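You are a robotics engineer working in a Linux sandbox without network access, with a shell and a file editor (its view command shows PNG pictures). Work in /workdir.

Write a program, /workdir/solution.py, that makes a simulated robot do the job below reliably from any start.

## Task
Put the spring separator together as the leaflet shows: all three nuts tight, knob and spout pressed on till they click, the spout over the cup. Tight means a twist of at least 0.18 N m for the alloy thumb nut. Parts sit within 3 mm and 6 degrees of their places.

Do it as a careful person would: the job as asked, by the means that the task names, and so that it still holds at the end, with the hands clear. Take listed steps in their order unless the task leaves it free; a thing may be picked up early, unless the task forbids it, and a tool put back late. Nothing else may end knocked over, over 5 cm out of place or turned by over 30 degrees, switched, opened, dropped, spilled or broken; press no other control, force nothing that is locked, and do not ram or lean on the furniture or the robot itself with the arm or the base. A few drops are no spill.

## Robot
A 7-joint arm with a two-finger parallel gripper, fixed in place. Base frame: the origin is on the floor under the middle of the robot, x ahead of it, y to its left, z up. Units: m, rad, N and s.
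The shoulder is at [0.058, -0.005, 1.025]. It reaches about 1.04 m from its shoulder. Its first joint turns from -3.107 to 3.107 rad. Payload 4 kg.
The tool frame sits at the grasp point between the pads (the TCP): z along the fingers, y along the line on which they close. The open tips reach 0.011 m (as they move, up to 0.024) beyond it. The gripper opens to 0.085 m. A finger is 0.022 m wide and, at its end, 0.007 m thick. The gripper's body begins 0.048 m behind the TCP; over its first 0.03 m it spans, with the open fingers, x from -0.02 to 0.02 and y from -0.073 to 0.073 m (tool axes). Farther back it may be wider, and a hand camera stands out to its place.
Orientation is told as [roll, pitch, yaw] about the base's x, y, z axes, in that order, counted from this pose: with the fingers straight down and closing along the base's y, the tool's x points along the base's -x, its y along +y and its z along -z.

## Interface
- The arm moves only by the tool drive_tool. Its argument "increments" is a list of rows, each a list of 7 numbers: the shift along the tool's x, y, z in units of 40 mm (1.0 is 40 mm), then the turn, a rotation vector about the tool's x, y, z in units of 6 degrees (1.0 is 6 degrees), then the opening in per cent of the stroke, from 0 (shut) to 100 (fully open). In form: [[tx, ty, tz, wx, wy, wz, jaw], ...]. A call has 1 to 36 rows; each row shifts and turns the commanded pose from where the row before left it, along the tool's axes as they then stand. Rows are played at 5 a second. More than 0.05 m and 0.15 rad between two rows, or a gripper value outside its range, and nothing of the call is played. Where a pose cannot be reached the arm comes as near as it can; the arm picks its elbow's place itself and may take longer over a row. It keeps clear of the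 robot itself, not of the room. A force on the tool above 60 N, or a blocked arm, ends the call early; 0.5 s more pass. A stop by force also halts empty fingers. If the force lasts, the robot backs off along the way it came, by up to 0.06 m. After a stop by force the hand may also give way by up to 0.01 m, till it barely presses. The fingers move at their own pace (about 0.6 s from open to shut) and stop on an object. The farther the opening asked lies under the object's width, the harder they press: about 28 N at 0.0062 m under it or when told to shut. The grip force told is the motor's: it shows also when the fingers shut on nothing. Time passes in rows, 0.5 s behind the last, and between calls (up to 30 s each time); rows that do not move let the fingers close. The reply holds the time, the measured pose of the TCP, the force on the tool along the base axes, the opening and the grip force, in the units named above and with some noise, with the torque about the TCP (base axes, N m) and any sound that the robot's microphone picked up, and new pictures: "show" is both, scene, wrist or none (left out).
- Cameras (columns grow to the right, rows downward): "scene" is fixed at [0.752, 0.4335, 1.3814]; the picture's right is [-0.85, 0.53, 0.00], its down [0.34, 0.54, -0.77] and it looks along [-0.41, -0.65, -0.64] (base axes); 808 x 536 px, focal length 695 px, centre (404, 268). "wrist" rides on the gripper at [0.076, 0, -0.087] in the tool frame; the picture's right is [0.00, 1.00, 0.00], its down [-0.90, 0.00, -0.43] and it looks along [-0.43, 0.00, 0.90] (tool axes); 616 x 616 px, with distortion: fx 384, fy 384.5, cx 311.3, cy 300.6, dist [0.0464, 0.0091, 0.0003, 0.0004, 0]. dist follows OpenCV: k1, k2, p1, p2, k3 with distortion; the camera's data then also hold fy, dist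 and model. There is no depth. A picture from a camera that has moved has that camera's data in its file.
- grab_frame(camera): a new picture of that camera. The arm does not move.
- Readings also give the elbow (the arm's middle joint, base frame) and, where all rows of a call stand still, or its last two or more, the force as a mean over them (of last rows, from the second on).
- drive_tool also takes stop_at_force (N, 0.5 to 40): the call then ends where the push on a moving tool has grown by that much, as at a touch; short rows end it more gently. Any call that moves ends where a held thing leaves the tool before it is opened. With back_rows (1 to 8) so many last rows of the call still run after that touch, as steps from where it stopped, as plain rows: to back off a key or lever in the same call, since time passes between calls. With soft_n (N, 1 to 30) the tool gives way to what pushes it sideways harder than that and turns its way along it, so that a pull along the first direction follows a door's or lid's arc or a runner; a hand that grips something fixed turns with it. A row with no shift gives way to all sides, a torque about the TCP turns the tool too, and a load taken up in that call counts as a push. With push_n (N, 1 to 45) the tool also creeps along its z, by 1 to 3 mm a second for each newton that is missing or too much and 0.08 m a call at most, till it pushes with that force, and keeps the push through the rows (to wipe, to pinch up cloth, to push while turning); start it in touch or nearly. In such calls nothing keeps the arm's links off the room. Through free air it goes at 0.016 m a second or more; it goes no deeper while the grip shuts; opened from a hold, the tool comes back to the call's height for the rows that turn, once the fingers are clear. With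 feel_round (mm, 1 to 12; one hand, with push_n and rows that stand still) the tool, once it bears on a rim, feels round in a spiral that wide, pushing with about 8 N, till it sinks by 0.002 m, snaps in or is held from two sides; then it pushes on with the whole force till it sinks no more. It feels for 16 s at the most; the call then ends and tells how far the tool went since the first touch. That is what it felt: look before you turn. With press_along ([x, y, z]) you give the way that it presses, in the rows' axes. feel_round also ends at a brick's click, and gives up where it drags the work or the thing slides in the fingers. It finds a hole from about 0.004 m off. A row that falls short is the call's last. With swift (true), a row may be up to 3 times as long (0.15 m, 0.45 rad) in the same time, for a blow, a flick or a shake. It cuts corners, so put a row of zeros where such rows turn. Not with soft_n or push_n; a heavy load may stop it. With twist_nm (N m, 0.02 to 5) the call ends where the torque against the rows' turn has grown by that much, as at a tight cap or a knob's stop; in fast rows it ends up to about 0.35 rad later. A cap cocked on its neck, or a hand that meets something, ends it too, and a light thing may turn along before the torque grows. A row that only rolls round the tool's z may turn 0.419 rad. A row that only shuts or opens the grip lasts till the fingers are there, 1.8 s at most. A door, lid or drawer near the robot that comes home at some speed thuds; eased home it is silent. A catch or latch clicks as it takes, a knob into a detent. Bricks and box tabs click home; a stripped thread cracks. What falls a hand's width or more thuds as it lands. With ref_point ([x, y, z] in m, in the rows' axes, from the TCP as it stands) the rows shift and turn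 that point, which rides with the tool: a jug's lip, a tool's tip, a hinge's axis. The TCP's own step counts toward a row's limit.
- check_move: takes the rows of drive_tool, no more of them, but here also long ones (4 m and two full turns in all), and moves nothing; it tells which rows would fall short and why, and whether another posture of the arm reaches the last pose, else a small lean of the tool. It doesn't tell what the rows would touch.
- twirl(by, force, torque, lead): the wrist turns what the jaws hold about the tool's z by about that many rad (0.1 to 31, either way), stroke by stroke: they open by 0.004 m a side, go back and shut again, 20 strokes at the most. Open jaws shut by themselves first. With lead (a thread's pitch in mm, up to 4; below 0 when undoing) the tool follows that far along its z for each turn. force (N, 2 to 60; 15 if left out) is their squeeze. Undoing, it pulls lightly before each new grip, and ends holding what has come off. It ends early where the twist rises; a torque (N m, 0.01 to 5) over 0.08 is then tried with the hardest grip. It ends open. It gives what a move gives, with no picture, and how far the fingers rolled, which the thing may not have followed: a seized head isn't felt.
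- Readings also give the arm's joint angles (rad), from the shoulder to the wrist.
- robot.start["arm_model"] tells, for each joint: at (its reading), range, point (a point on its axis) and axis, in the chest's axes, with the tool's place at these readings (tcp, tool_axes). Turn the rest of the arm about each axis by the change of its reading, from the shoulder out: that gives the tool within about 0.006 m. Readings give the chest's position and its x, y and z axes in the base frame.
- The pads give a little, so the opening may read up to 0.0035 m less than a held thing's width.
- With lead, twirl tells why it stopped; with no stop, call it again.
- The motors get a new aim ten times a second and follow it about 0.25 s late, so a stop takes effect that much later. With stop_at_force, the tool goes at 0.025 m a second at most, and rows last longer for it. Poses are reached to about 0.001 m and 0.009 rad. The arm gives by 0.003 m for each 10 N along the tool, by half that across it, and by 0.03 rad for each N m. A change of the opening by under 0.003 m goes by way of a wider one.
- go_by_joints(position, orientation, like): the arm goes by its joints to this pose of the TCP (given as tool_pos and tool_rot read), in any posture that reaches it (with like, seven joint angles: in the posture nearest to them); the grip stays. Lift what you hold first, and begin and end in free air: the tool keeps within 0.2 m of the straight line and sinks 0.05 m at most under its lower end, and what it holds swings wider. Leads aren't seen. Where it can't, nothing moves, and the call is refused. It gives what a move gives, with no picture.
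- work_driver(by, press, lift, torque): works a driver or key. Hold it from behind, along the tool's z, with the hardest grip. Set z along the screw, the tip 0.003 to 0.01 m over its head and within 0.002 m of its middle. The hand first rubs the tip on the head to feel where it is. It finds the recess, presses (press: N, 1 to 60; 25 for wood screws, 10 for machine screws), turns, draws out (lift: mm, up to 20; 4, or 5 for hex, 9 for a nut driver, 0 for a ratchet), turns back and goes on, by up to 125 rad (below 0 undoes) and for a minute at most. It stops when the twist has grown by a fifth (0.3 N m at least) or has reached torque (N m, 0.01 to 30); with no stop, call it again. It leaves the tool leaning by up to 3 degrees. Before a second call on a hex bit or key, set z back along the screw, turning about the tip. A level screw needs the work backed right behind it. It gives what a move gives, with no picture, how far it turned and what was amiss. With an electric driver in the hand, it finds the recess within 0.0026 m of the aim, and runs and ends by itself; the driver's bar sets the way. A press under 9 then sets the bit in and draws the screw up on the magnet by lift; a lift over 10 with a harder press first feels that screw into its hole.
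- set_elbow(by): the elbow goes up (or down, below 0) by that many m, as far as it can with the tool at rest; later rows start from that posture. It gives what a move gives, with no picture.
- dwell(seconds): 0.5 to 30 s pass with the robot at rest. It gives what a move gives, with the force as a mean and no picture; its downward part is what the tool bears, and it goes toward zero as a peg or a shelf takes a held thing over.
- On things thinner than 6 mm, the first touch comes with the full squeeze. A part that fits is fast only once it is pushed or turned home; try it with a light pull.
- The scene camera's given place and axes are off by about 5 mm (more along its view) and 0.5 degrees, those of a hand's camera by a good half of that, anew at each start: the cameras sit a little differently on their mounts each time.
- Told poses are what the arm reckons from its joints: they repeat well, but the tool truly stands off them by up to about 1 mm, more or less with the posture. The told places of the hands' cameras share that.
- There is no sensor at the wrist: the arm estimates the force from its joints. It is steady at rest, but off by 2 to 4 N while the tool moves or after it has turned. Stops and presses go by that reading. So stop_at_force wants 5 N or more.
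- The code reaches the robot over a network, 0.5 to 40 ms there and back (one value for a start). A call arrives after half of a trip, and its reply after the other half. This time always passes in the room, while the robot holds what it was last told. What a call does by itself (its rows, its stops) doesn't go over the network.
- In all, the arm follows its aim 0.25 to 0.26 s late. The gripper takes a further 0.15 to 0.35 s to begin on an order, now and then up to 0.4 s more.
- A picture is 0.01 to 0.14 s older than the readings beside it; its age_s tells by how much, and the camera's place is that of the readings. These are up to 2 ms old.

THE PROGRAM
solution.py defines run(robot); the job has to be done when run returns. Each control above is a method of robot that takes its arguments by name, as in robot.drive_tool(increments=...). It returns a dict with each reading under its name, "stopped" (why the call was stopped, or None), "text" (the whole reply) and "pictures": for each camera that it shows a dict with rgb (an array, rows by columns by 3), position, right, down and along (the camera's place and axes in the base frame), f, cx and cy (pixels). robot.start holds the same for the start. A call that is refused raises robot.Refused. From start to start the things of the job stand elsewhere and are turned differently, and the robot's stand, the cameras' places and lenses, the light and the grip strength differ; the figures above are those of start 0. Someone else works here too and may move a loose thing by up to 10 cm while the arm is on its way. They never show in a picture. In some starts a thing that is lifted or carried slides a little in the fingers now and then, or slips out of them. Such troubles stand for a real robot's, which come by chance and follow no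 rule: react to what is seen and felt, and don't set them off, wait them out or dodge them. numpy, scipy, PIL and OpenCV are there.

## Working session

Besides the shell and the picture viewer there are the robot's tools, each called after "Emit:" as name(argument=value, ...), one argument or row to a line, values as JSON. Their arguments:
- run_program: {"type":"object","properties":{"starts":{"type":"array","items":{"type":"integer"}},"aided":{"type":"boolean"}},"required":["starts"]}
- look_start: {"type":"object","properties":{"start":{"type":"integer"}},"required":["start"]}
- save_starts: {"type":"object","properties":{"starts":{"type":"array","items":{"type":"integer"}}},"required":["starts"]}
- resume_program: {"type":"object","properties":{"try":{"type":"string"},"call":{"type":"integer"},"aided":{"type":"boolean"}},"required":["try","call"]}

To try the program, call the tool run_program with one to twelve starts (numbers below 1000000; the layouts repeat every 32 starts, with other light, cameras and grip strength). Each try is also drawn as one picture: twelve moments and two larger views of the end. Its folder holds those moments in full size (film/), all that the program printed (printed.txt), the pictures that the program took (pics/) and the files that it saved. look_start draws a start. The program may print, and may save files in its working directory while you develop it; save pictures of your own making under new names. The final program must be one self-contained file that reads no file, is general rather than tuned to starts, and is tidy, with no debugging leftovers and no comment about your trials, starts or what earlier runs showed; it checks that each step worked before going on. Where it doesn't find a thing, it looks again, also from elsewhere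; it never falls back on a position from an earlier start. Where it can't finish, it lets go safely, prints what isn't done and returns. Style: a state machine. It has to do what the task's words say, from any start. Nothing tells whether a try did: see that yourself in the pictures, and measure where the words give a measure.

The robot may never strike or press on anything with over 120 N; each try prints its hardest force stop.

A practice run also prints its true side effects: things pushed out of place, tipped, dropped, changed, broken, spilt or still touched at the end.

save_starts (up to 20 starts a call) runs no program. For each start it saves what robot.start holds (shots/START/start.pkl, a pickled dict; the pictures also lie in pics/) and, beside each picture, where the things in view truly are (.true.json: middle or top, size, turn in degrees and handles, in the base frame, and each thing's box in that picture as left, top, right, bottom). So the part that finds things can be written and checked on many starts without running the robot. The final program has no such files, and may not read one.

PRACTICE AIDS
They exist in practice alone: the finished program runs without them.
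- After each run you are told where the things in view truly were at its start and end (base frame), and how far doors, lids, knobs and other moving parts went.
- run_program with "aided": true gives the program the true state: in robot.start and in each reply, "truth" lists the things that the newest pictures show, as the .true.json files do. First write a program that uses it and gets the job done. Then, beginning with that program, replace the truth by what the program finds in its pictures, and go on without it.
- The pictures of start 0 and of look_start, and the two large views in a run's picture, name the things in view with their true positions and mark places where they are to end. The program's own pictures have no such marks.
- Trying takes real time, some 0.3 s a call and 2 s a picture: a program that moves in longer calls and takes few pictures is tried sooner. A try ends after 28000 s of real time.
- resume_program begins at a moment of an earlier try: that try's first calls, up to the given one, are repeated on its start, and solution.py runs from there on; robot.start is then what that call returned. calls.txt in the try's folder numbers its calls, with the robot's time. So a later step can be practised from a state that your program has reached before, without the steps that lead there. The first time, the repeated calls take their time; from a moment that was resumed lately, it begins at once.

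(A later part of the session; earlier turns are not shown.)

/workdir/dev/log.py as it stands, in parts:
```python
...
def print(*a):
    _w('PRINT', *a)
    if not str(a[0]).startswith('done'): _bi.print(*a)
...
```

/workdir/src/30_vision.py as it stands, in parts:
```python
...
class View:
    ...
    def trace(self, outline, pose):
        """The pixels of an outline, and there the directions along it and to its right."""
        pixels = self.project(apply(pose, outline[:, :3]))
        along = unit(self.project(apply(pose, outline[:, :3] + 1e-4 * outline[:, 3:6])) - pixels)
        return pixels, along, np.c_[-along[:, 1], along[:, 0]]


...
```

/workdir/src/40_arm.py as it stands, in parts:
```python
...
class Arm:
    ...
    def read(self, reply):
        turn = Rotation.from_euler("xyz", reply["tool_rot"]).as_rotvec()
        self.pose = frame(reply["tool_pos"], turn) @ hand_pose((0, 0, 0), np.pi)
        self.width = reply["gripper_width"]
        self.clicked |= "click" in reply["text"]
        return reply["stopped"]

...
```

```bash
cd /workdir && awk '/== locate collar/,/== survey collar on the spindle call [3-9]/' runs/012_start12/trace.txt | head -70 | cut -c1-300
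```

```text
== locate collar on the spindle call 21
22 drive incr=3 t 50.6 [0.5595, 0.1907, 0.955] [0.002, -0.003, -0.391] F [1.3, 0.5, -0.8] w 0.06 0 q [-1.3, 0.9, 1.8]  
23 drive incr=36 t 58.4 [0.5616, 0.3342, 0.9545] [0.058, 0.092, 1.873] F [0.6, 1.0, -2.6] w 0.06 0 q [-0.3, 0.3, -2.0]  
24 drive incr=6 t 60.1 [0.5621, 0.3543, 0.9547] [0.002, 0.119, 1.311] F [2.2, 1.2, -2.6] w 0.06 0 q [-0.2, 0.2, -2.5]  
25 drive incr=5 t 61.6 [0.5615, 0.3538, 0.8365] [0.002, 0.119, 1.311] F [2.2, -0.4, -1.5] w 0.06 0 q [-0.2, 0.2, -2.6]  
26 LOOK 9 real 85 [0.561, 0.351, 0.735] yaw -46.0 tilt 0 z [0.73, 0.74] in tool [ -9.2  -0.4 101.1]
27 drive incr=5 t 64.3 [0.5619, 0.3546, 0.9553] [0.0, 0.117, 1.311] F [1.2, 1.0, -1.3] w 0.06 0 q [-0.2, 0.2, -2.5]  
28 drive incr=26 t 70.0 [0.562, 0.3544, 0.955] [-0.002, -0.122, -1.831] F [2.7, 0.7, -2.2] w 0.0604 0 q [-0.7, 0.6, 0.4]  
29 drive incr=5 t 71.6 [0.5617, 0.3541, 0.8364] [-0.002, -0.122, -1.833] F [2.5, 0.7, -2.2] w 0.06 0 q [-0.7, 0.7, 0.3]  
30 LOOK 10 real 94 [0.561, 0.351, 0.735] yaw -46.0 tilt 0 z [0.73, 0.74] in tool [  9.2   0.3 101. ]
== grasp collar on the spindle call 30
31 drive incr=2 t 74.1 [0.5623, 0.3538, 0.827] [-0.002, -0.122, -1.833] F [2.3, 1.0, -2.3] w 0.0352 0 q [-0.7, 0.7, 0.3]  
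32 drive incr=3 t 75.2 [0.5623, 0.354, 0.7965] [-0.002, -0.122, -1.833] F [0.5, 1.8, -1.2] w 0.0352 0 q [-0.7, 0.7, 0.3]  
33 drive incr=8 stop=6 t 77.4 [0.5622, 0.3537, 0.7561] [-0.002, -0.122, -1.831] F [1.3, -1.1, -1.2] w 0.0352 0 q [-0.7, 0.7, 0.3]  
34 drive incr=1 t 78.1 [0.5613, 0.3542, 0.7571] [-0.002, -0.122, -1.831] F [1.4, -0.7, -1.4] w 0.0352 0 q [-0.7, 0.7, 0.3]  
35 drive incr=1 t 78.9 [0.5621, 0.354, 0.7569] [-0.004, -0.122, -1.833] F [1.2, -1.9, -1.8] w 0.0352 0 q [-0.7, 0.7, 0.3]  
36 LOOK 11 real 101 [0.561, 0.351, 0.735] yaw -46.0 tilt 0 z [0.73, 0.74] in tool [-0.5 -0.2 22.1]
   FIT grasp collar q 0.90 d(tool) [-0.14 -0.53  0.02] deg [0. 0. 0.]
37 drive incr=2 t 80.5 [0.562, 0.354, 0.7572] [0.004, -0.115, -1.832] F [0.9, -0.5, -1.2] w 0.0224 23 q [-0.7, 0.7, 0.3]  
38 LOOK 12 real 104 [0.561, 0.351, 0.735] yaw -36.0 tilt 0 z [0.73, 0.74] in tool [-0.6 -0.3 22.4]
   FIT grasp collar q 0.86 d(tool) [-0.18  0.16  0.02] deg [ 0. -0.  0.]
   FIT follow_part collar q 0.94 d(tool) [-0.05  0.19 -0.23] deg [ 0.2  -0.45 -0.02]
39 drive incr=5 t 82.1 [0.5622, 0.3542, 0.7873] [0.004, -0.115, -1.832] F [1.9, -0.8, -2.2] w 0.0224 23 q [-0.7, 0.7, 0.3]  
== carry collar on the spindle call 39
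40 drive incr=6 t 83.9 [0.5617, 0.3537, 0.9596] [0.004, -0.115, -1.832] F [1.2, -1.6, -0.4] w 0.0224 23 q [-0.7, 0.6, 0.4]  
41 drive incr=5 t 85.4 [0.5852, 0.2432, 0.9585] [0.004, -0.115, -1.832] F [0.6, -0.3, -1.3] w 0.0224 23 q [-0.8, 0.6, 0.5]  
42 drive incr=4 t 86.8 [0.5856, 0.2427, 0.8721] [0.004, -0.115, -1.832] F [1.5, -1.9, -0.4] w 0.0224 23 q [-0.7, 0.7, 0.4]  
43 LOOK 13 real 115 [0.585, 0.24, 0.85] yaw -36.0 tilt 0 z [0.845, 0.855] in tool [-0.2  0.  22.3]
   FIT follow_part collar q 1.00 d(tool) [-0.61  0.15  0.44] deg [-0.17 -2.03  0.02]
   FIT carry base q 0.78 d(tool) [-0.15  0.03  0.02] deg [ 0.02 -0.    0.15]
== insert collar on the spindle call 43
44 drive incr=3 t 88.0 [0.5859, 0.2427, 0.8642] [0.004, -0.115, -1.832] F [2.3, -0.3, -0.6] w 0.0224 23 q [-0.7, 0.7, 0.4]  
45 drive incr=4 stop=6 t 89.4 [0.586, 0.2429, 0.8511] [0.002, -0.115, -1.832] F [-0.5, 0.3, 0.3] w 0.0224 23 q [-0.7, 0.7, 0.4]  
46 drive incr=17 stop=6 t 91.8 [0.5857, 0.2429, 0.8393] [0.002, -0.115, -1.829] F [-0.1, -0.1, 0.2] w 0.0095 23 q [-0.7, 0.7, 0.4] stopped in row 9: the force on the tool changed by as much as was asked; the commanded pose now lies on the row's line, as far along as the tool got 
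47 drive incr=6 push=8 feel=2 t 108.9 [0.5855, 0.2426, 0.8348] [0.005, -0.112, -1.822] F [-2.8, -1.7, 6.3] w 0.0095 23 q [-0.7, 0.7, 0.4]  {'the tool went since the first touch': [-0.0001, -0.0002, -0.0046]}
48 drive incr=2 t 109.9 [0.5855, 0.2426, 0.8348] [0.003, -0.112, -1.815] F [-1.8, -1.3, 4.6] w 0.0095 23 q [-0.7, 0.7, 0.5]  
49 drive incr=9 stop=6 t 111.1 [0.5855, 0.2427, 0.8343] [0.004, -0.112, -1.812] F [-0.3, 0.4, -0.1] w 0.0095 23 q [-0.7, 0.7, 0.5] stopped in row 4: the force on the tool changed by as much as was asked; the commanded pose now lies on the row's line, as far along as the tool got 
50 drive incr=6 push=8 feel=3 t 122.2 [0.5857, 0.2421, 0.8321] [-0.009, -0.113, -1.801] F [-1.4, 1.5, -0.5] w 0.0095 23 q [-0.7, 0.6, 0.5] stopped in row 6: it sank and bears again, or is held from two sides; the commanded pose is now the measured one {'the tool went since the first touch': [0.0001,
51 drive incr=2 t 123.9 [0.5857, 0.2421, 0.8321] [-0.008, -0.115, -1.8] F [0.4, 2.1, -4.0] w 0.0095 23 q [-0.7, 0.6, 0.5]  
52 drive incr=8 stop=6 t 125.6 [0.5857, 0.2421, 0.8321] [-0.007, -0.113, -1.798] F [-1.5, -0.5, 0.4] w 0.0095 23 q [-0.7, 0.6, 0.5] stopped in row 6: the force on the tool changed by as much as was asked; the commanded pose now lies on the row's line, as far along as the tool got 
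53 drive incr=6 push=8 feel=4 t 142.7 [0.5858, 0.2437, 0.8268] [-0.012, -0.103, -1.719] F [-9.0, 9.0, 8.2] w 0.0092 22 q [-0.7, 0.6, 0.6]  {'the tool went since the first touch': [0.0003, 0.0017, -0.005]}
54 drive incr=2 t 143.7 [0.5858, 0.2436, 0.8268] [-0.012, -0.101, -1.716] F [-7.8, 9.7, 5.6] w 0.0092 23 q [-0.7, 0.6, 0.6]  
55 drive incr=3 t 144.8 [0.5858, 0.2436, 0.8268] [-0.012, -0.101, -1.716] F [-8.0, 9.7, 5.6] w 0.0092 23 q [-0.7, 0.6, 0.6]  
56 drive incr=2 t 145.8 [0.586, 0.2432, 0.8269] [-0.01, -0.112, -1.801] F [-5.5, 10.5, 2.0] w 0.0095 23 q [-0.6, 0.6, 0.5]  
57 drive incr=5 stop=6 t 147.1 [0.5859, 0.2432, 0.8269] [-0.007, -0.11, -1.799] F [-0.9, 0.0, -0.1] w 0.0095 23 q [-0.6, 0.6, 0.5] stopped in row 4: the force on the tool changed by as much as was asked; the commanded pose now lies on the row's line, as far along as the tool got 
PRINT insert: the collar does not go onto its seat
== recover collar on the spindle call 57
58 drive incr=2 t 149.2 [0.5856, 0.2433, 0.8247] [-0.009, -0.11, -1.799] F [-1.5, 0.0, 0.4] w 0.0352 0 q [-0.6, 0.6, 0.5]  
59 drive incr=5 t 150.8 [0.5855, 0.2435, 0.8551] [-0.009, -0.11, -1.799] F [-2.5, 0.5, -0.5] w 0.0352 0 q [-0.6, 0.6, 0.5]  
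== survey collar on the spindle call 59
== locate collar on the spindle call 79
PRINT locate: the collar is not to be seen
== recover collar on the spindle call 79
80 drive incr=2 t 193.7 [0.5641, 0.1855, 0.914] [-0.002, 0.004, -0.401] F [-1.5, -1.0, 0.4] w 0.0852 0 q [-1.3, 1.0, 1.7]  
81 drive incr=5 t 195.2 [0.5639, 0.1855, 0.9441] [-0.002, 0.004, -0.401] F [-2.6, -0.6, 0.9] w 0.0852 0 q [-1.4, 1.0, 1.7]  
== survey collar on the spindle call 81
== locate collar on the spindle call 99
PRINT locate: the collar is not to be seen
== recover collar on the spindle call 99
100 drive incr=2 t 240.0 [0.5627, 0.1852, 0.9148] [-0.003, 0.0, -0.408] F [-1.3, -0.1, 0.8] w 0.0852 0 q [-1.3, 1.0, 1.7]  
101 drive incr=5 t 241.5 [0.5626, 0.1852, 0.9442] [-0.002, 0.0, -0.408] F [-2.2, -0.6, 0.0] w 0.0852 0 q [-1.4, 1.0, 1.7]  
== survey collar on the spindle call 101
102 drive incr=2 t 242.4 [0.5632, 0.1855, 0.9548] [-0.003, 0.0, -0.408] F [-1.9, -0.2, 0.9] w 0.0852 0 q [-1.4, 1.0, 1.7]  
103 drive incr=32 t 249.4 [0.3862, 0.3393, 1.0724] [-0.223, 0.196, 3.112] F [-1.9, 1.0, 0.0] w 0.0852 0 q [-1.0, 0.3, -1.1]  
104 LOOK 30 real 310
105 drive incr=7 t 251.4 [0.5855, 0.3285, 1.0634] [-0.251, 0.368, 3.085] F [-2.1, 0.5, -0.9] w 0.0852 0 q [-0.8, 0.6, -0.9]  
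106 LOOK 31 real 312
107 drive incr=11 t 254.2 [0.5579, 0.0263, 1.0587] [-0.028, 0.447, 3.126] F [-2.1, 0.9, -1.8] w 0.0852 0 q [-0.9, 0.4, -0.4]  
108 drive incr=3 t 255.3 [0.5581, 0.0268, 1.0587] [-0.026, 0.447, 3.126] F [-1.7, 0.9, -1.4] w 0.0852 0 q [-0.9, 0.4, -0.4]  
109 LOOK 32 real 317
```

```bash
cd /workdir && for s in 1 4 7 18 22 26 29 30 0 9 13; do echo "--- $s"; grep -E "heard|== (insert|press|release) (knob|spout)" runs/012_start$s/trace.txt | sed -E 's/stopped in row ([0-9]+): (.{25}).*(\{|$)/stop\1 \2 {/; s/ q \[[^]]*\]//' | cut -c1-260 | grep -v "^==" ; done; head -5 runs/012_start1/calls.txt; grep -n -i -E "snap|pop" runs/012_start1/calls.txt | cut -c1-300; ls runs/012_start1
```

```text
--- 1
278 drive incr=8 stop=6 t 415.9 [0.4812, 0.1808, 0.7743] [0.005, 0.304, -2.093] F [-0.2, 1.6, -1.6] w 0.022 35 stop8 the force on the tool cha {
283 drive incr=2 t 428.3 [0.4824, 0.1817, 0.7684] [0.004, 0.309, -2.096] F [0.2, 3.3, 1.4] w 0.032 0  {'heard': 'pop'}
314 drive incr=6 push=8 feel=2 t 468.8 [0.5535, 0.2392, 0.9012] [-0.004, 0.009, -3.135] F [0.9, -0.6, 0.2] w 0.018 35 stop6 it sank and bears again,  {
--- 4
291 drive incr=8 stop=6 t 372.1 [0.5322, 0.1799, 0.7738] [-0.002, 0.3, -2.094] F [0.0, 0.7, 0.8] w 0.0216 42 stop8 the force on the tool cha {
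296 drive incr=2 t 384.5 [0.5325, 0.1808, 0.7688] [0.005, 0.311, -2.086] F [0.6, 0.2, 0.9] w 0.032 0  {'heard': 'pop'}
324 drive incr=8 stop=6 t 420.2 [0.6065, 0.2396, 0.9023] [0.0, 0.004, 3.14] F [0.5, 0.5, 1.6] w 0.018 42  {'heard': 'snap'}
--- 7
298 drive incr=8 stop=6 t 391.5 [0.5814, 0.1804, 0.7741] [0.002, 0.297, -2.091] F [0.9, -0.3, -0.6] w 0.022 32 stop8 the force on the tool cha {
303 drive incr=2 t 403.8 [0.5823, 0.1814, 0.7679] [0.002, 0.307, -2.089] F [0.9, 1.3, 1.1] w 0.032 0  {'heard': 'pop'}
331 drive incr=8 stop=6 t 437.8 [0.6557, 0.2399, 0.9022] [-0.003, 0.005, -3.14] F [1.0, 0.4, 3.0] w 0.018 32  {'heard': 'snap'}
--- 18
281 drive incr=8 stop=6 t 365.9 [0.5655, 0.1875, 0.774] [-0.003, -0.185, 1.836] F [1.6, 1.4, -0.9] w 0.0216 28 stop8 the force on the tool cha {
286 drive incr=2 t 378.3 [0.5661, 0.1879, 0.7682] [-0.003, -0.183, 1.838] F [1.7, 0.0, 0.5] w 0.0312 0  {'heard': 'pop'}
323 drive incr=8 stop=6 t 426.6 [0.5822, 0.2849, 0.9041] [-0.002, -0.305, -2.356] F [0.5, 0.8, 4.0] w 0.018 28  {'heard': 'snap'}
--- 22
296 drive incr=8 stop=6 t 367.1 [0.5313, 0.1813, 0.7748] [0.005, 0.298, -2.089] F [0.5, -0.9, -0.5] w 0.0221 27 stop8 the force on the tool cha {
301 drive incr=2 t 379.3 [0.5322, 0.1821, 0.7685] [0.014, 0.313, -2.084] F [0.2, -0.3, -0.2] w 0.0319 0  {'heard': 'pop'}
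325 drive incr=8 stop=6 t 410.7 [0.6058, 0.2405, 0.9028] [-0.002, -0.003, -3.138] F [-1.4, -0.6, 4.7] w 0.0181 28  {'heard': 'snap'}
--- 26
293 drive incr=8 stop=6 t 375.7 [0.433, -0.1774, 0.7741] [-0.005, 0.297, -2.874] F [1.5, 2.2, -3.1] w 0.0216 34 stop8 the force on the tool cha {
298 drive incr=2 t 387.8 [0.4348, -0.1769, 0.7682] [0.002, 0.306, -2.876] F [1.3, 1.1, -0.4] w 0.0312 0  {'heard': 'pop'}
--- 29
269 drive incr=8 stop=6 t 339.3 [0.4233, 0.2575, 0.7749] [0.007, 0.302, -1.305] F [-0.9, 1.9, -1.3] w 0.0216 28 stop7 the force on the tool cha {
274 drive incr=2 t 351.6 [0.4234, 0.2574, 0.7686] [0.004, 0.305, -1.3] F [-1.6, 0.4, 1.4] w 0.0317 0  {'heard': 'pop'}
302 drive incr=8 stop=6 t 385.2 [0.4344, 0.3513, 0.9023] [0.0, 0.002, -2.351] F [-0.2, 0.6, 1.4] w 0.018 28 stop8 the force on the tool cha {
--- 30
270 drive incr=8 stop=6 t 340.1 [0.5812, 0.0805, 0.7744] [0.0, 0.304, -2.087] F [1.9, 0.8, -0.8] w 0.0216 30 stop8 the force on the tool cha {
275 drive incr=2 t 352.8 [0.5824, 0.0813, 0.7681] [0.002, 0.306, -2.088] F [0.9, -0.9, 1.3] w 0.0312 0  {'heard': 'pop'}
--- 0
296 drive incr=8 stop=6 t 378.9 [0.432, -0.1775, 0.7745] [-0.005, 0.303, -2.88] F [-0.2, -0.8, 0.6] w 0.022 28 stop8 the force on the tool cha {
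301 drive incr=2 t 391.2 [0.433, -0.1769, 0.7681] [0.0, 0.31, -2.871] F [-1.1, -0.7, 0.1] w 0.0317 0  {'heard': 'pop'}
325 drive incr=8 stop=6 t 421.8 [0.5267, -0.1876, 0.9021] [-0.002, -0.002, 2.351] F [0.0, 2.2, 2.1] w 0.018 27  {'heard': 'snap'}
--- 9
300 drive incr=8 stop=6 t 372.7 [0.5309, 0.2304, 0.7744] [0.002, 0.3, -2.087] F [-0.7, -1.4, 0.8] w 0.0221 29 stop8 the force on the tool cha {
305 drive incr=2 t 384.9 [0.5318, 0.2327, 0.7678] [0.004, 0.316, -2.077] F [-0.8, -0.1, 1.0] w 0.0313 0  {'heard': 'pop'}
330 drive incr=8 stop=6 t 417.6 [0.6055, 0.29, 0.9025] [0.002, -0.003, 3.14] F [-0.7, 1.0, 2.5] w 0.0181 28  {'heard': 'snap'}
--- 13
281 drive incr=8 stop=6 t 363.4 [0.4815, 0.1813, 0.7742] [0.0, 0.307, -2.096] F [0.8, 0.9, 0.9] w 0.022 43 stop8 the force on the tool cha {
1 0.1 s grab_frame
2 6.9 s go_by_joints
3 7.8 s drive_tool
4 7.8 s grab_frame
5 12.2 s drive_tool
calls.txt
film
film.png
pics
printed.txt
solution.py
trace.txt
views.pkl
```

```bash
cd /workdir && for s in 1 4 7 12 18 22 26 29 30 0 9 13; do echo -n "$s: "; grep -E "heard|^==" runs/012_start$s/trace.txt | grep -B1 heard | grep -v '^--' | sed -E "s/^([0-9]+) .*'heard': '([^']*)'.*/\1:\2/; s/^== ([a-z_]+) ([a-z]+) .*/\1-\2/" | tr '\n' ' '; echo; done; grep -h -o "'heard': '[^']*'" runs/*/trace.txt runs/*/printed.txt | sort | uniq -c; grep -il "heard" runs/*/printed.txt; awk '/== locate spout/,/== locate funnel/' runs/012_start30/trace.txt | cut -c1-250
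```

```text
1: insert-knob 278:snap release-knob 283:pop insert-spout 314:snap 
4: insert-knob 291:snap release-knob 296:pop insert-spout 324:snap 
7: insert-knob 298:snap release-knob 303:pop insert-spout 331:snap 
12: 
18: insert-knob 281:snap release-knob 286:pop insert-spout 323:snap 
22: insert-knob 296:snap release-knob 301:pop insert-spout 325:snap 
26: insert-knob 293:snap release-knob 298:pop 
29: insert-knob 269:snap release-knob 274:pop insert-spout 302:snap 
30: insert-knob 270:snap release-knob 275:pop 
0: insert-knob 296:snap release-knob 301:pop insert-spout 325:snap 
9: insert-knob 300:snap release-knob 305:pop insert-spout 330:snap 
13: insert-knob 281:snap 
     10 'heard': 'pop'
     19 'heard': 'snap'
== locate spout in the cover call 280
281 drive incr=5 t 359.6 [0.581, 0.0797, 0.9558] [-0.007, 0.304, -2.1] F [0.7, 0.3, -0.2] w 0.0605 0 q [-0.7, 0.1, 0.9]  
282 drive incr=13 t 362.8 [0.8133, -0.034, 0.9549] [0.216, -0.014, -1.234] F [1.0, 0.3, 1.2] w 0.0605 0 q [-0.6, 0.5, 1.9]  
283 drive incr=4 t 364.1 [0.8137, -0.0335, 0.8656] [0.178, 0.004, -1.234] F [1.4, -1.0, 1.0] w 0.0605 0 q [-0.6, 0.5, 1.9]  
284 LOOK 54 real 463 [0.829, -0.058, 0.765] yaw 20.0 tilt 0 z [0.736, 0.793] in tool [-28.6 -11.5 100. ]
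== grasp spout in the cover call 284
285 drive incr=2 t 365.6 [0.8137, -0.033, 0.8571] [0.18, 0.004, -1.241] F [1.7, 0.5, 0.6] w 0.0293 0 q [-0.6, 0.5, 1.8]  
286 drive incr=3 t 366.8 [0.8138, -0.0328, 0.8261] [0.18, 0.004, -1.241] F [0.8, 0.9, 1.6] w 0.0293 0 q [-0.6, 0.5, 1.8]  
287 drive incr=1 t 367.5 [0.8144, -0.0317, 0.827] [0.18, 0.003, -1.232] F [1.1, 0.0, 0.7] w 0.0293 0 q [-0.6, 0.5, 1.8]  
288 drive incr=8 stop=6 t 369.6 [0.8143, -0.0321, 0.788] [0.18, 0.003, -1.232] F [0.4, 0.8, 0.2] w 0.0293 0 q [-0.6, 0.5, 1.8]  
289 drive incr=1 t 370.4 [0.8144, -0.0312, 0.7862] [0.18, -0.004, -1.232] F [-0.7, 1.4, -0.2] w 0.0293 0 q [-0.6, 0.5, 1.8]  
290 drive incr=1 t 371.2 [0.8154, -0.0322, 0.7879] [0.182, 0.002, -1.232] F [0.3, 0.8, -0.6] w 0.0293 0 q [-0.6, 0.5, 1.8]  
291 drive incr=1 t 372.0 [0.8147, -0.0305, 0.7866] [0.18, 0.003, -1.232] F [-0.7, 0.2, 0.0] w 0.0293 0 q [-0.6, 0.5, 1.8]  
292 drive incr=1 t 372.7 [0.8143, -0.0303, 0.7864] [0.179, -0.005, -1.232] F [-0.2, 0.7, 0.7] w 0.0293 0 q [-0.6, 0.5, 1.8]  
293 drive incr=1 t 373.4 [0.8153, -0.031, 0.7879] [0.18, 0.002, -1.232] F [-0.1, 0.4, 1.1] w 0.0293 0 q [-0.6, 0.5, 1.8]  
294 drive incr=1 t 374.1 [0.8143, -0.0318, 0.7866] [0.18, 0.004, -1.232] F [-1.1, 0.2, 0.3] w 0.0293 0 q [-0.6, 0.5, 1.8]  
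295 drive incr=1 t 374.9 [0.8149, -0.0306, 0.7864] [0.182, -0.005, -1.232] F [-1.1, 1.0, 0.0] w 0.0293 0 q [-0.6, 0.5, 1.8]  
296 LOOK 55 real 472 [0.829, -0.058, 0.765] yaw 20.0 tilt 0 z [0.736, 0.793] in tool [-30.4   0.2  22. ]
   FIT grasp spout q 0.67 d(tool) [-0.43 -0.03 -0.  ] deg [ 0.   -0.03  0.19]
297 drive incr=2 t 376.2 [0.815, -0.0308, 0.7868] [0.182, -0.005, -1.232] F [-0.5, 1.3, 0.7] w 0.0185 30 q [-0.6, 0.5, 1.8]  
298 LOOK 56 real 475 [0.827, -0.059, 0.766] yaw 16.0 tilt 6 z [0.736, 0.795] in tool [-30.5  -1.9  21. ]
   FIT grasp spout q 0.36 d(tool) [-0.8   0.82  0.15] deg [ 0.01 -0.43  2.32]
   FIT follow_part spout q 0.42 d(tool) [-10.09   0.93   8.31] deg [ -0.36 -14.62   1.8 ]
299 drive incr=5 t 377.9 [0.8144, -0.0303, 0.817] [0.182, -0.005, -1.232] F [0.7, 2.0, -0.3] w 0.0185 30 q [-0.6, 0.5, 1.8]  
== carry spout in the cover call 299
300 drive incr=6 t 379.6 [0.8143, -0.03, 0.9826] [0.241, -0.032, -1.241] F [-0.6, 0.7, 0.4] w 0.0185 30 q [-0.6, 0.5, 1.9]  
301 drive incr=23 t 384.8 [0.6558, 0.1457, 0.9819] [0.183, -0.006, -3.14] F [-0.5, -0.4, 0.0] w 0.0185 30 q [-0.2, 0.3, -0.4]  
302 drive incr=3 t 385.9 [0.6557, 0.1455, 0.9254] [0.183, -0.006, -3.14] F [0.4, 0.4, 0.3] w 0.0185 31 q [-0.3, 0.4, -0.5]  
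303 LOOK 57 real 487 [0.626, 0.144, 0.904] yaw -94.0 tilt 7 z [0.875, 0.934] in tool [-29.6  -2.5  21.5]
   FIT follow_part spout q 0.55 d(tool) [-6.24  0.94  3.8 ] deg [  0.8  -10.2   -0.58]
   FIT carry base q 0.90 d(tool) [-0.18 -0.03 -0.  ] deg [-0.    0.   -0.02]
   FIT carry cover q 0.62 d(tool) [-0.17 -0.2  -0.04] deg [ 0.   -0.03  0.15]
== insert spout in the cover call 303
304 drive incr=3 t 387.1 [0.6563, 0.1457, 0.9175] [0.183, -0.006, -3.14] F [-1.0, 0.0, -0.3] w 0.0185 30 q [-0.3, 0.4, -0.5]  
305 drive incr=1 stop=6 t 387.9 [0.6562, 0.1455, 0.9157] [0.183, -0.006, -3.14] F [-0.1, -0.2, 0.8] w 0.0185 30 q [-0.3, 0.4, -0.5]  
306 drive incr=1 t 388.6 [0.6557, 0.1441, 0.9157] [0.183, -0.006, -3.14] F [0.2, -0.9, 0.7] w 0.0185 30 q [-0.3, 0.4, -0.5]  
307 drive incr=1 t 389.3 [0.6557, 0.1443, 0.9156] [0.183, -0.006, -3.14] F [0.0, -0.5, 0.1] w 0.0185 30 q [-0.3, 0.4, -0.5]  
308 drive incr=1 t 390.0 [0.6557, 0.1443, 0.9155] [0.183, -0.006, -3.14] F [0.1, -0.3, -0.4] w 0.0185 29 q [-0.3, 0.4, -0.5]  
309 drive incr=1 t 390.7 [0.6563, 0.1432, 0.9156] [0.183, -0.004, -3.14] F [-0.1, -0.1, 0.5] w 0.0185 30 q [-0.3, 0.4, -0.5]  
310 drive incr=1 t 391.5 [0.6556, 0.1446, 0.9153] [0.183, -0.006, -3.14] F [0.1, 0.1, 0.4] w 0.0185 30 q [-0.3, 0.4, -0.5]  
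311 drive incr=1 t 392.2 [0.6558, 0.1444, 0.9156] [0.183, -0.006, -3.14] F [0.3, 0.1, 0.3] w 0.0185 30 q [-0.3, 0.4, -0.5]  
312 drive incr=1 t 392.9 [0.6571, 0.1438, 0.9152] [0.183, -0.006, -3.14] F [0.3, -0.4, 0.7] w 0.0185 30 q [-0.3, 0.4, -0.5]  
313 drive incr=8 stop=6 t 394.7 [0.6567, 0.1438, 0.9122] [0.183, -0.006, -3.14] F [-0.2, 1.1, -0.4] w 0.0185 30 q [-0.3, 0.4, -0.5] stopped in row 6: the force on the tool changed by as much as was asked; the commanded pose now lies on the row's line
314 drive incr=6 push=8 feel=2 t 400.0 [0.6565, 0.1466, 0.9014] [0.18, 0.004, 3.136] F [0.3, 0.1, 0.3] w 0.0185 30 q [-0.2, 0.4, -0.5] stopped in row 6: it sank and bears again, or is held from two sides; the commanded pose is now the measured one {'
315 drive incr=2 t 400.9 [0.6564, 0.1466, 0.9029] [0.18, 0.004, 3.136] F [0.6, 0.5, -1.6] w 0.0185 30 q [-0.2, 0.4, -0.5]  
316 drive incr=2 stop=6 t 401.9 [0.6566, 0.1466, 0.9014] [0.18, 0.005, 3.136] F [-0.7, -0.2, 2.8] w 0.0185 30 q [-0.2, 0.4, -0.5]  
   OVER SEAT -0.3 False
== press spout in the cover call 316
317 drive incr=10 push=12 t 404.4 [0.6568, 0.1467, 0.901] [0.18, 0.009, 3.134] F [-3.3, -1.2, 11.7] w 0.0185 30 q [-0.2, 0.4, -0.5]  
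318 drive incr=10 push=20 t 406.9 [0.657, 0.1468, 0.9009] [0.178, 0.01, 3.135] F [-6.1, -2.1, 19.7] w 0.0185 29 q [-0.2, 0.4, -0.5]  
319 drive incr=10 push=30 t 409.4 [0.6573, 0.1468, 0.9006] [0.178, 0.017, 3.133] F [-9.0, -2.5, 29.7] w 0.0185 30 q [-0.2, 0.4, -0.5]  
320 drive incr=10 push=40 t 411.9 [0.6592, 0.146, 0.8909] [0.175, 0.03, 3.133] F [-9.3, -4.5, 39.5] w 0.018 30 q [-0.2, 0.4, -0.5]  
   OVER SEAT -10.6 False
== release spout in the cover call 320
321 drive incr=2 t 413.9 [0.6587, 0.1458, 0.8914] [0.175, 0.03, 3.133] F [0.0, 0.3, 0.2] w 0.0275 0 q [-0.2, 0.4, -0.5]  
322 drive incr=5 t 415.4 [0.6563, 0.1465, 0.8917] [0.176, 0.007, 3.133] F [-1.4, -1.0, -0.1] w 0.0275 0 q [-0.2, 0.4, -0.5]  
323 drive incr=3 t 416.5 [0.6563, 0.1465, 0.8915] [0.176, 0.007, 3.133] F [-1.6, -0.8, 0.0] w 0.0275 0 q [-0.2, 0.4, -0.5]  
324 drive incr=5 t 418.1 [0.6567, 0.1469, 0.9217] [0.181, -0.002, 3.142] F [-1.4, -0.5, 0.4] w 0.0275 0 q [-0.2, 0.4, -0.5]  
== inspect spout in the cover call 324
325 drive incr=3 t 419.2 [0.657, 0.1476, 0.9613] [0.181, -0.002, 3.142] F [-0.7, -0.2, 0.6] w 0.0275 0 q [-0.2, 0.3, -0.4]  
326 LOOK 58 real 545 [0.625, 0.147, 0.879] yaw -101.0 tilt 5 z [0.846, 0.911] in tool [-31.8 -14.2  81.1]
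   FIT inspect spout q 0.43 d(tool) [-5.59 -1.88 12.75] deg [-0.    0.12 -0.65]
PRINT done: spout in the cover
== locate funnel in the cover call 326
```

```bash
cd /workdir && cat dev/data.py && cat > dev/slips.py <<'E'
import sys,re,glob,numpy as np
for f in sorted(glob.glob(f'runs/{sys.argv[1]}_start*/trace.txt'),key=lambda p:int(p.split('start')[1].split('/')[0])):
    st='';last=None;out=[]
    L=open(f).read().split('\n')
    for i,l in enumerate(L):
        if l.startswith('=='): st=l.split()[1:3]
        m=re.search(r'LOOK.*?tilt (\d+) z .*?in tool \[([^\]]*)\]',l)
        if m:
            ms=re.findall(r'tilt (\d+) z .*?in tool \[([^\]]*)\]',l)
            t,p=min(((int(a),np.array(b.split(),float)) for a,b in ms),key=lambda e:np.linalg.norm(e[1]))
            if st[0]=='grasp': prev=last; last=(t,p)
            if st[0]=='carry':
                d=p-last[1]; d0=last[1]-prev[1]
                w=re.search(r' w (\S+) (\d+)',L[i-1])
                if np.abs(d).max()>1.3 or t>0 or last[0]>0: out.append(f'{st[1]}(tilt {last[0]}->{t} d {d.round(1)} w {w and w.groups()} {L[i+1].strip()[16:]})')
    print(f.split('/')[1],*out,sep='\n   ')
E
python dev/slips.py 012; grep -h "OVER SEAT" -B1 runs/012_start*/trace.txt | grep -c feel; grep -c "feel=" runs/012_start*/trace.txt
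```

```text
import glob,pickle,re,os,sys,time
_src=''.join(open(f).read() for f in sorted(glob.glob('/workdir/src/*.py')))
exec(compile(_src,'ALL','exec')); open('/workdir/ALL','w').write(_src)
np.set_printoptions(precision=4,suppress=True,linewidth=200)
NAMES={'brass collar':'collar','orange rotor':'rotor','clear drum':'drum','white drum cover':'cover','yellow inlet funnel':'funnel','red catch cup':'cup','alloy thumb nut':'nut','grey outlet spout':'spout','black speed knob':'knob','funnel and spout holder':'holder','spring separator leaflet':'leaflet','blue separator base':'base'}
def load(run,only=None):
    L=pickle.load(open(run+'/views.pkl','rb')); fs=sorted(glob.glob(run+'/pics/*_wrist.png'),key=lambda f:int(os.path.basename(f).split('_')[0]))[1:]
    vs=[]; tint=L[-1].get('tint')
    if tint is None:
        B=base_of([dict(t,name='base') for l in L for t in l['truth'] if 'base' in t['name']]); v=View(dict(L[0]['pic'],rgb=cv2.imread(fs[0])[...,::-1]),L[0]['tool']@L[-1]['mount'])
        tint=(np.median(sample(v.colours,v.project(apply(B,BASE.around[:,:3]))),0)+v.table)[:2]
    for i,(l,f) in enumerate(zip(L,fs)):
        if only is not None and not only(i,l): continue
        pic=dict(l['pic'],rgb=cv2.imread(f)[...,::-1]); v=View(pic,l['tool']@(L[-1]['mount'] if i<9 else l['mount']),tint).without(finger_blocks(l['width'])+HAND_BLOCKS[:1],l['tool']); v.tool=l['tool']; v.tag=l['tag']; v.truth=l['truth']; v.file=f; v.i=i; v.log=l; vs.append(v)
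    return vs
def things(vs):
    T={}
    for v in vs:
        for t in v.truth or []:
            if t['name'] in NAMES: T[t['name'],tuple(np.round(t['centre'][:2],3))]=dict(t,name=NAMES[t['name']])
    return list(T.values())
def base_of(T):
    t=[t for t in T if t['name']=='base'][0]; return flat(*t['centre'][:2],TABLE,np.radians(t['yaw']+90))@flat(0.0375)
RUNS=sorted(glob.glob('/workdir/runs/010_*'))
def sheet(ims,cols,out='/workdir/dev/a.png'):
    ims=[np.clip(i,0,255).astype(np.uint8) for i in ims]; ims=[np.dstack([i]*3) if i.ndim==2 else i for i in ims]
    while len(ims)%cols: ims.append(np.zeros_like(ims[0]))
    cv2.imwrite(out,np.vstack([np.hstack(ims[i:i+cols]) for i in range(0,len(ims),cols)])[...,::-1])
def crop(v,centre,half,size=200,marks=(),label=''):
    c=v.project(np.array(centre)); h=half*384/((np.array(centre)-v.eye)@v.camera[:3,2]); s=size/(2*h)
    M=np.array([[s,0,size/2-s*c[0]],[0,s,size/2-s*c[1]]]); im=np.ascontiguousarray(np.clip(cv2.warpAffine(v.rgb,M,(size,size),flags=cv2.INTER_CUBIC),0,255).astype(np.uint8))
    for px,col in marks:
        for p in px@M[:,:2].T+M[:,2]:
            if 0<=p[0]<size-1 and 0<=p[1]<size-1: cv2.circle(im,(int(p[0]*16),int(p[1]*16)),14,col,-1,cv2.LINE_AA,4)
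    if label: cv2.putText(im,label,(2,11),0,0.38,(255,255,0),1)
    return im
012_start0
   nut(tilt 1->1 d [-0.1 -0.1 -0.1] w ('0.0252', '28') nut q 0.91 d(tool) [-0.15  0.02 -0.31] deg [-0.04  0.07 -0.  ])
   nut(tilt 1->1 d [-0.2 -0.2  0.4] w ('0.0256', '28') nut q 0.98 d(tool) [ 3.24  0.13 -3.8 ] deg [ 0.02  3.   -0.  ])
   nut(tilt 2->2 d [-0.1  0.1  0.3] w ('0.0259', '28') nut q 0.98 d(tool) [ 2.13  0.32 -2.55] deg [-0.59  1.87 -0.  ])
012_start1
   nut(tilt 2->1 d [-0.5 -0.7  0.3] w ('0.0256', '35') nut q 0.76 d(tool) [-1.24 -0.12  0.82] deg [ 0.51 -0.81 -0.  ])
   nut(tilt 1->1 d [ 0.6 -0.4  0.2] w ('0.0256', '35') nut q 0.98 d(tool) [ 2.67 -0.28 -3.52] deg [ 0.43  2.7  -0.  ])
   spout(tilt 0->3 d [ 0.3 -0.5 -0.4] w ('0.018', '35') spout q 0.77 d(tool) [-0.51  0.11  2.33] deg [-0.  -0.4  0.2])
012_start4
   drum(tilt 0->1 d [ 0.1  0.1 -0.4] w ('0.0044', '38') drum q 0.55 d(tool) [-2.65  0.44 -0.89] deg [-0.55 -2.38 -0.09])
   cover(tilt 0->0 d [ 1.4 -1.2 -0.1] w ('0.032', '42') cover q 0.93 d(tool) [ 0.01  0.22 -0.52] deg [ 0.09 -0.16  0.1 ])
   spout(tilt 0->0 d [-1.9 -0.5  0.5] w ('0.018', '42') spout q 0.70 d(tool) [-2.14  0.44  3.31] deg [-0.3  -3.62  0.08])
012_start7
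   knob(tilt 1->0 d [ 0.   0.6 -0.7] w ('0.022', '32') knob q 1.00 d(tool) [ 0.13 -0.29 -0.1 ] deg [0.38 0.45 0.09])
   spout(tilt 0->0 d [-1.3 -0.2  0.4] w ('0.018', '32') spout q 0.74 d(tool) [ 1.51 -0.55 -2.07] deg [ 0.25  3.69 -0.24])
012_start9
   nut(tilt 0->1 d [0.1 0.1 0.2] w ('0.0252', '29') nut q 0.91 d(tool) [ 2.63  0.13 -3.22] deg [ 0.12  2.45 -0.  ])
012_start12
012_start13
   rotor(tilt 0->1 d [-0.3 -0.2  0. ] w ('0.0232', '43') rotor q 0.90 d(tool) [-0.02 -0.03  0.12] deg [-0.43 -0.38  0.02])
   drum(tilt 1->1 d [ 0.4 -0.3 -0.7] w ('0.004', '39') drum q 0.86 d(tool) [-0.26  0.45 -1.44] deg [-0.63  0.06 -0.04])
   nut(tilt 1->2 d [ 0.  -0.4  0.7] w ('0.0251', '43') nut q 0.88 d(tool) [ 5.1   0.3  -5.97] deg [-0.28  4.49  0.  ])
   nut(tilt 1->1 d [ 0.5 -0.1  0.1] w ('0.0257', '42') nut q 0.95 d(tool) [ 3.84  0.25 -4.4 ] deg [-0.13  3.14  0.  ])
   cup(tilt 0->1 d [ 0.6  0.  -0.6] w ('0.0512', '42') cup q 0.90 d(tool) [ 2.07  0.94 -1.31] deg [-0.83  1.33 -0.02])
012_start18
   nut(tilt 2->2 d [ 0.2 -0.1  0. ] w ('0.0252', '28') nut q 0.98 d(tool) [ 3.25  0.11 -3.69] deg [-0.49  2.26  0.  ])
   knob(tilt 1->0 d [ 0.7 -0.2  0.1] w ('0.0216', '28') knob q 0.97 d(tool) [ 0.7   0.26 -0.79] deg [ 0.02 -2.7   0.  ])
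   spout(tilt 1->1 d [-0.2  0.2 -0.1] w ('0.018', '27') spout q 0.67 d(tool) [ 4.01 -0.02 -5.19] deg [0.31 3.41 0.33])
012_start22
   nut(tilt 1->1 d [-0.9 -0.8 -0.2] w ('0.0256', '27') nut q 0.95 d(tool) [-0.03  0.01 -0.56] deg [-0.38 -0.4   0.  ])
   funnel(tilt 1->1 d [-0.6  0.   0. ] w ('0.0556', '27') funnel q 0.98 d(tool) [-0.09 -0.56 -0.15] deg [ 0.67 -0.11 -0.  ])
012_start26
   nut(tilt 1->1 d [-0.2  0.  -0.2] w ('0.0256', '35') nut q 0.89 d(tool) [ 2.61  0.1  -3.73] deg [-0.16  2.79  0.  ])
012_start29
   rotor(tilt 0->0 d [ 1.9 -1.4  0.1] w ('0.0227', '28') rotor q 0.87 d(tool) [-0.26  0.01 -0.03] deg [ 0.33  0.04 -0.08])
   nut(tilt 2->2 d [2.1 0.1 0.4] w ('0.0256', '28') nut q 1.00 d(tool) [ 1.7  -0.19 -2.32] deg [0.76 1.34 0.  ])
   drum(tilt 0->0 d [ 1.4 -0.3  0.7] w ('0.004', '24') drum q 0.89 d(tool) [-0.72  0.28 -0.37] deg [-0.35  0.24 -0.01])
   cover(tilt 0->2 d [0.  0.7 0.7] w ('0.032', '28') cover q 0.90 d(tool) [ 0.22 -0.21  0.18] deg [-0.16  2.03  0.4 ])
   nut(tilt 1->1 d [ 0.3 -0.4  0.2] w ('0.0252', '28') nut q 1.00 d(tool) [ 3.21 -0.09 -4.06] deg [-0.33  2.72  0.  ])
   nut(tilt 2->2 d [-0.4 -0.5 -0.9] w ('0.0252', '28') nut q 1.00 d(tool) [ 3.32  0.02 -5.79] deg [ 0.25  2.42 -0.  ])
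   knob(tilt 0->1 d [-3.2 -1.   0. ] w ('0.0216', '28') knob q 1.00 d(tool) [-0.15 -0.15  0.15] deg [0.53 0.93 0.11])
   spout(tilt 0->1 d [1.9 1.5 0.1] w ('0.018', '28') spout q 0.73 d(tool) [ 0.43 -0.12 -2.01] deg [-0.39  2.66 -0.61])
012_start30
   nut(tilt 1->1 d [-0.5 -0.1 -0.8] w ('0.026', '30') nut q 0.93 d(tool) [ 1.41  0.09 -2.27] deg [-0.23  1.34  0.  ])
   nut(tilt 0->1 d [-0.6  0.5  0.6] w ('0.026', '30') nut q 0.98 d(tool) [ 1.84  0.12 -2.6 ] deg [-0.03  2.01 -0.  ])
   nut(tilt 1->1 d [ 0.1 -0.4  0.8] w ('0.0255', '30') nut q 0.98 d(tool) [ 2.46  0.12 -2.66] deg [0.16 2.19 0.  ])
   spout(tilt 6->7 d [ 0.9 -0.6  0.5] w ('0.0185', '31') spout q 0.55 d(tool) [-6.24  0.94  3.8 ] deg [  0.8  -10.2   -0.58])
0
runs/012_start0/trace.txt:0
runs/012_start1/trace.txt:5
runs/012_start12/trace.txt:3
runs/012_start13/trace.txt:1
runs/012_start18/trace.txt:0
runs/012_start22/trace.txt:0
runs/012_start26/trace.txt:0
runs/012_start29/trace.txt:0
runs/012_start30/trace.txt:1
runs/012_start4/trace.txt:0
runs/012_start7/trace.txt:1
runs/012_start9/trace.txt:0
```

```bash
cd /workdir && for s in 1 7 13; do echo "--- $s"; grep -E "feel=|^== insert" runs/012_start$s/trace.txt | grep -B1 feel= | cut -c1-330; done; grep -h BASE runs/012_start13/trace.txt | head -2| cut -c1-420; grep -h BASE runs/012_start26/trace.txt | cut -c1-420; grep -B14 -m1 "did not reach" runs/012_start26/trace.txt | cut -c1-330
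```

```text
--- 1
== insert drum in its ring call 116
121 drive incr=6 push=8 feel=2 t 188.9 [0.556, 0.2695, 0.8636] [0.005, 0.009, -2.339] F [0.4, -1.3, 10.2] w 0.004 31 q [-0.7, 0.6, -0.1]  {'the tool went since the first touch': [-0.0011, 0.0004, 0.0]}
124 drive incr=6 push=8 feel=3 t 208.4 [0.5563, 0.2692, 0.8636] [0.001, 0.01, -2.334] F [1.1, 1.4, 7.3] w 0.004 31 q [-0.7, 0.6, -0.1]  {'the tool went since the first touch': [0.0005, -0.0008, 0.0]}
127 drive incr=6 push=8 feel=4 t 228.0 [0.5593, 0.2702, 0.8629] [0.0, -0.005, -2.388] F [-5.4, -3.2, 8.8] w 0.004 31 q [-0.6, 0.5, -0.1]  {'the tool went since the first touch': [0.0032, 0.0025, -0.0009]}
== insert cover on the posts call 153
164 drive incr=6 push=8 feel=2 t 287.4 [0.5998, 0.24, 0.8883] [0.0, 0.014, 3.131] F [3.0, 1.8, 2.8] w 0.032 34 q [-0.4, 0.3, -0.7]  {'the tool went since the first touch': [-0.0021, 0.0, -0.0017]}
--
== insert spout in the cover call 303
314 drive incr=6 push=8 feel=2 t 468.8 [0.5535, 0.2392, 0.9012] [-0.004, 0.009, -3.135] F [0.9, -0.6, 0.2] w 0.018 35 q [-0.4, 0.3, -0.6] stopped in row 6: it sank and bears again, or is held from two sides; the commanded pose is now the measured one {'the tool went since the first touch': [-0.002, -0.001, -0.0108], 'heard': 'sn
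--- 7
== insert cover on the posts call 163
173 drive incr=6 push=8 feel=2 t 244.9 [0.7007, 0.2407, 0.8883] [0.007, 0.01, 3.133] F [0.0, 0.6, 0.9] w 0.032 32 q [-0.1, 0.1, -0.4] stopped in row 6: it sank and bears again, or is held from two sides; the commanded pose is now the measured one {'the tool went since the first touch': [-0.0007, 0.0007, -0.0005]}
--- 13
== insert nut on the right post call 209
218 drive incr=6 push=8 feel=2 t 294.9 [0.5849, 0.1801, 0.8948] [0.003, 0.002, -2.873] F [-2.2, 1.1, 6.6] w 0.0257 42 q [-0.6, 0.4, -0.4]  {'the tool went since the first touch': [0.0, 0.0, -0.0007]}
   BASE [585.28 240.11] deg 0.05 leaflet (array([884.83, 225.39]), -93) [('funnel', [716.0, 191.0]), ('knob', [461.0, 121.0]), ('cup', [408.0, 446.0]), ('nut', [566.0, 397.0]), ('nut', [601.0, 85.0]), ('nut', [533.0, 109.0]), ('cover', [500.0, -135.0]), ('drum', [701.0, 420.0]), ('rotor', [387.0, 308.0]), ('collar', [460.0, 4.0])]
   BASE [585.28 240.11] deg 0.05 leaflet (array([884.83, 225.39]), -93) [('funnel', [717.0, 191.0])]
   BASE [ 548.02 -208.86] deg -44.97 leaflet (array([ 763.23, -400.1 ]), -136) [('funnel', [585.0, -327.0]), ('knob', [342.0, -485.0]), ('cup', [761.0, -138.0]), ('nut', [443.0, 31.0]), ('nut', [458.0, -275.0]), ('nut', [254.0, -410.0]), ('cover', [320.0, -272.0]), ('drum', [660.0, -74.0]), ('rotor', [568.0, -1.0]), ('collar', [302.0, -151.0])]
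   BASE [ 548.02 -208.86] deg -44.97 leaflet (array([ 763.23, -400.1 ]), -136) [('funnel', [585.0, -327.0])]
   BASE [ 548.02 -208.86] deg -44.97 leaflet (array([ 763.23, -400.1 ]), -136) [('funnel', [585.0, -326.0]), ('spout', [538.0, -384.0])]
337 drive incr=17 t 456.8 [0.5369, -0.2479, 0.9604] [0.004, -0.002, -2.734] F [1.3, 0.6, -0.6] w 0.0852 0 q [-1.7, -1.0, 1.6]  
338 LOOK 71 real 553
339 drive incr=13 t 459.9 [0.4942, -0.2304, 0.9598] [0.0, 0.0, -1.231] F [0.7, 1.4, 1.1] w 0.0852 0 q [-1.9, -0.7, 3.0]  
340 LOOK 72 real 556
   BASE [ 548.02 -208.86] deg -44.97 leaflet (array([ 763.23, -400.1 ]), -136) [('funnel', [585.0, -326.0]), ('spout', [538.0, -384.0])]
== locate spout in the cover call 340
341 drive incr=9 t 465.4 [0.5039, -0.2618, 0.9598] [-0.004, -0.005, -1.442] F [-0.1, 2.8, -0.5] w 0.0604 0 q [-1.5, -1.1, 3.0]  {'out of reach, approached as far as the arm can': 'row 2 (row 2: joint 1, 7 at its end (1 is at the shoulder); short by 0.008 m and 0.052 rad)'}
342 drive incr=3 t 466.5 [0.5037, -0.2617, 0.9594] [-0.002, -0.002, -1.442] F [0.4, 2.4, -1.4] w 0.0604 0 q [-1.5, -1.1, 3.0]  
343 drive incr=8 t 467.2 [0.5035, -0.2629, 0.9596] [-0.002, -0.002, -1.455] F [-0.2, 1.3, 1.3] w 0.0604 0 q [-1.5, -1.1, 3.0]  {'out of reach, approached as far as the arm can': 'row 1 (row 1: joint 1, 7 at its end (1 is at the shoulder); short by 0.017 m and 0.105 rad)'}
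344 drive incr=3 t 468.3 [0.5035, -0.2627, 0.9596] [-0.002, -0.002, -1.455] F [-0.1, 2.5, 1.3] w 0.0604 0 q [-1.5, -1.1, 3.0]  
345 drive incr=8 t 469.0 [0.5052, -0.2638, 0.9596] [0.0, -0.011, -1.463] F [0.2, 2.8, -0.5] w 0.0604 0 q [-1.5, -1.1, 3.0]  {'out of reach, approached as far as the arm can': 'row 1 (row 1: joint 1 at its end (1 is at the shoulder); short by 0.018 m and 0.122 rad)'}
346 drive incr=3 t 470.1 [0.5051, -0.2638, 0.9595] [0.0, -0.011, -1.463] F [-1.0, 2.5, -0.6] w 0.0604 0 q [-1.5, -1.1, 3.0]  
347 drive incr=8 t 470.8 [0.506, -0.2638, 0.9596] [0.0, -0.011, -1.463] F [-1.2, 3.0, -0.6] w 0.0604 0 q [-1.5, -1.1, 3.0]  {'out of reach, approached as far as the arm can': 'row 1 (row 1: joint 1 at its end (1 is at the shoulder); short by 0.018 m and 0.105 rad)'}
348 drive incr=3 t 471.9 [0.5059, -0.2637, 0.9598] [0.0, -0.011, -1.463] F [-0.8, 2.6, -1.1] w 0.0604 0 q [-1.5, -1.1, 3.0]  
PRINT locate: the arm did not reach its goal
```

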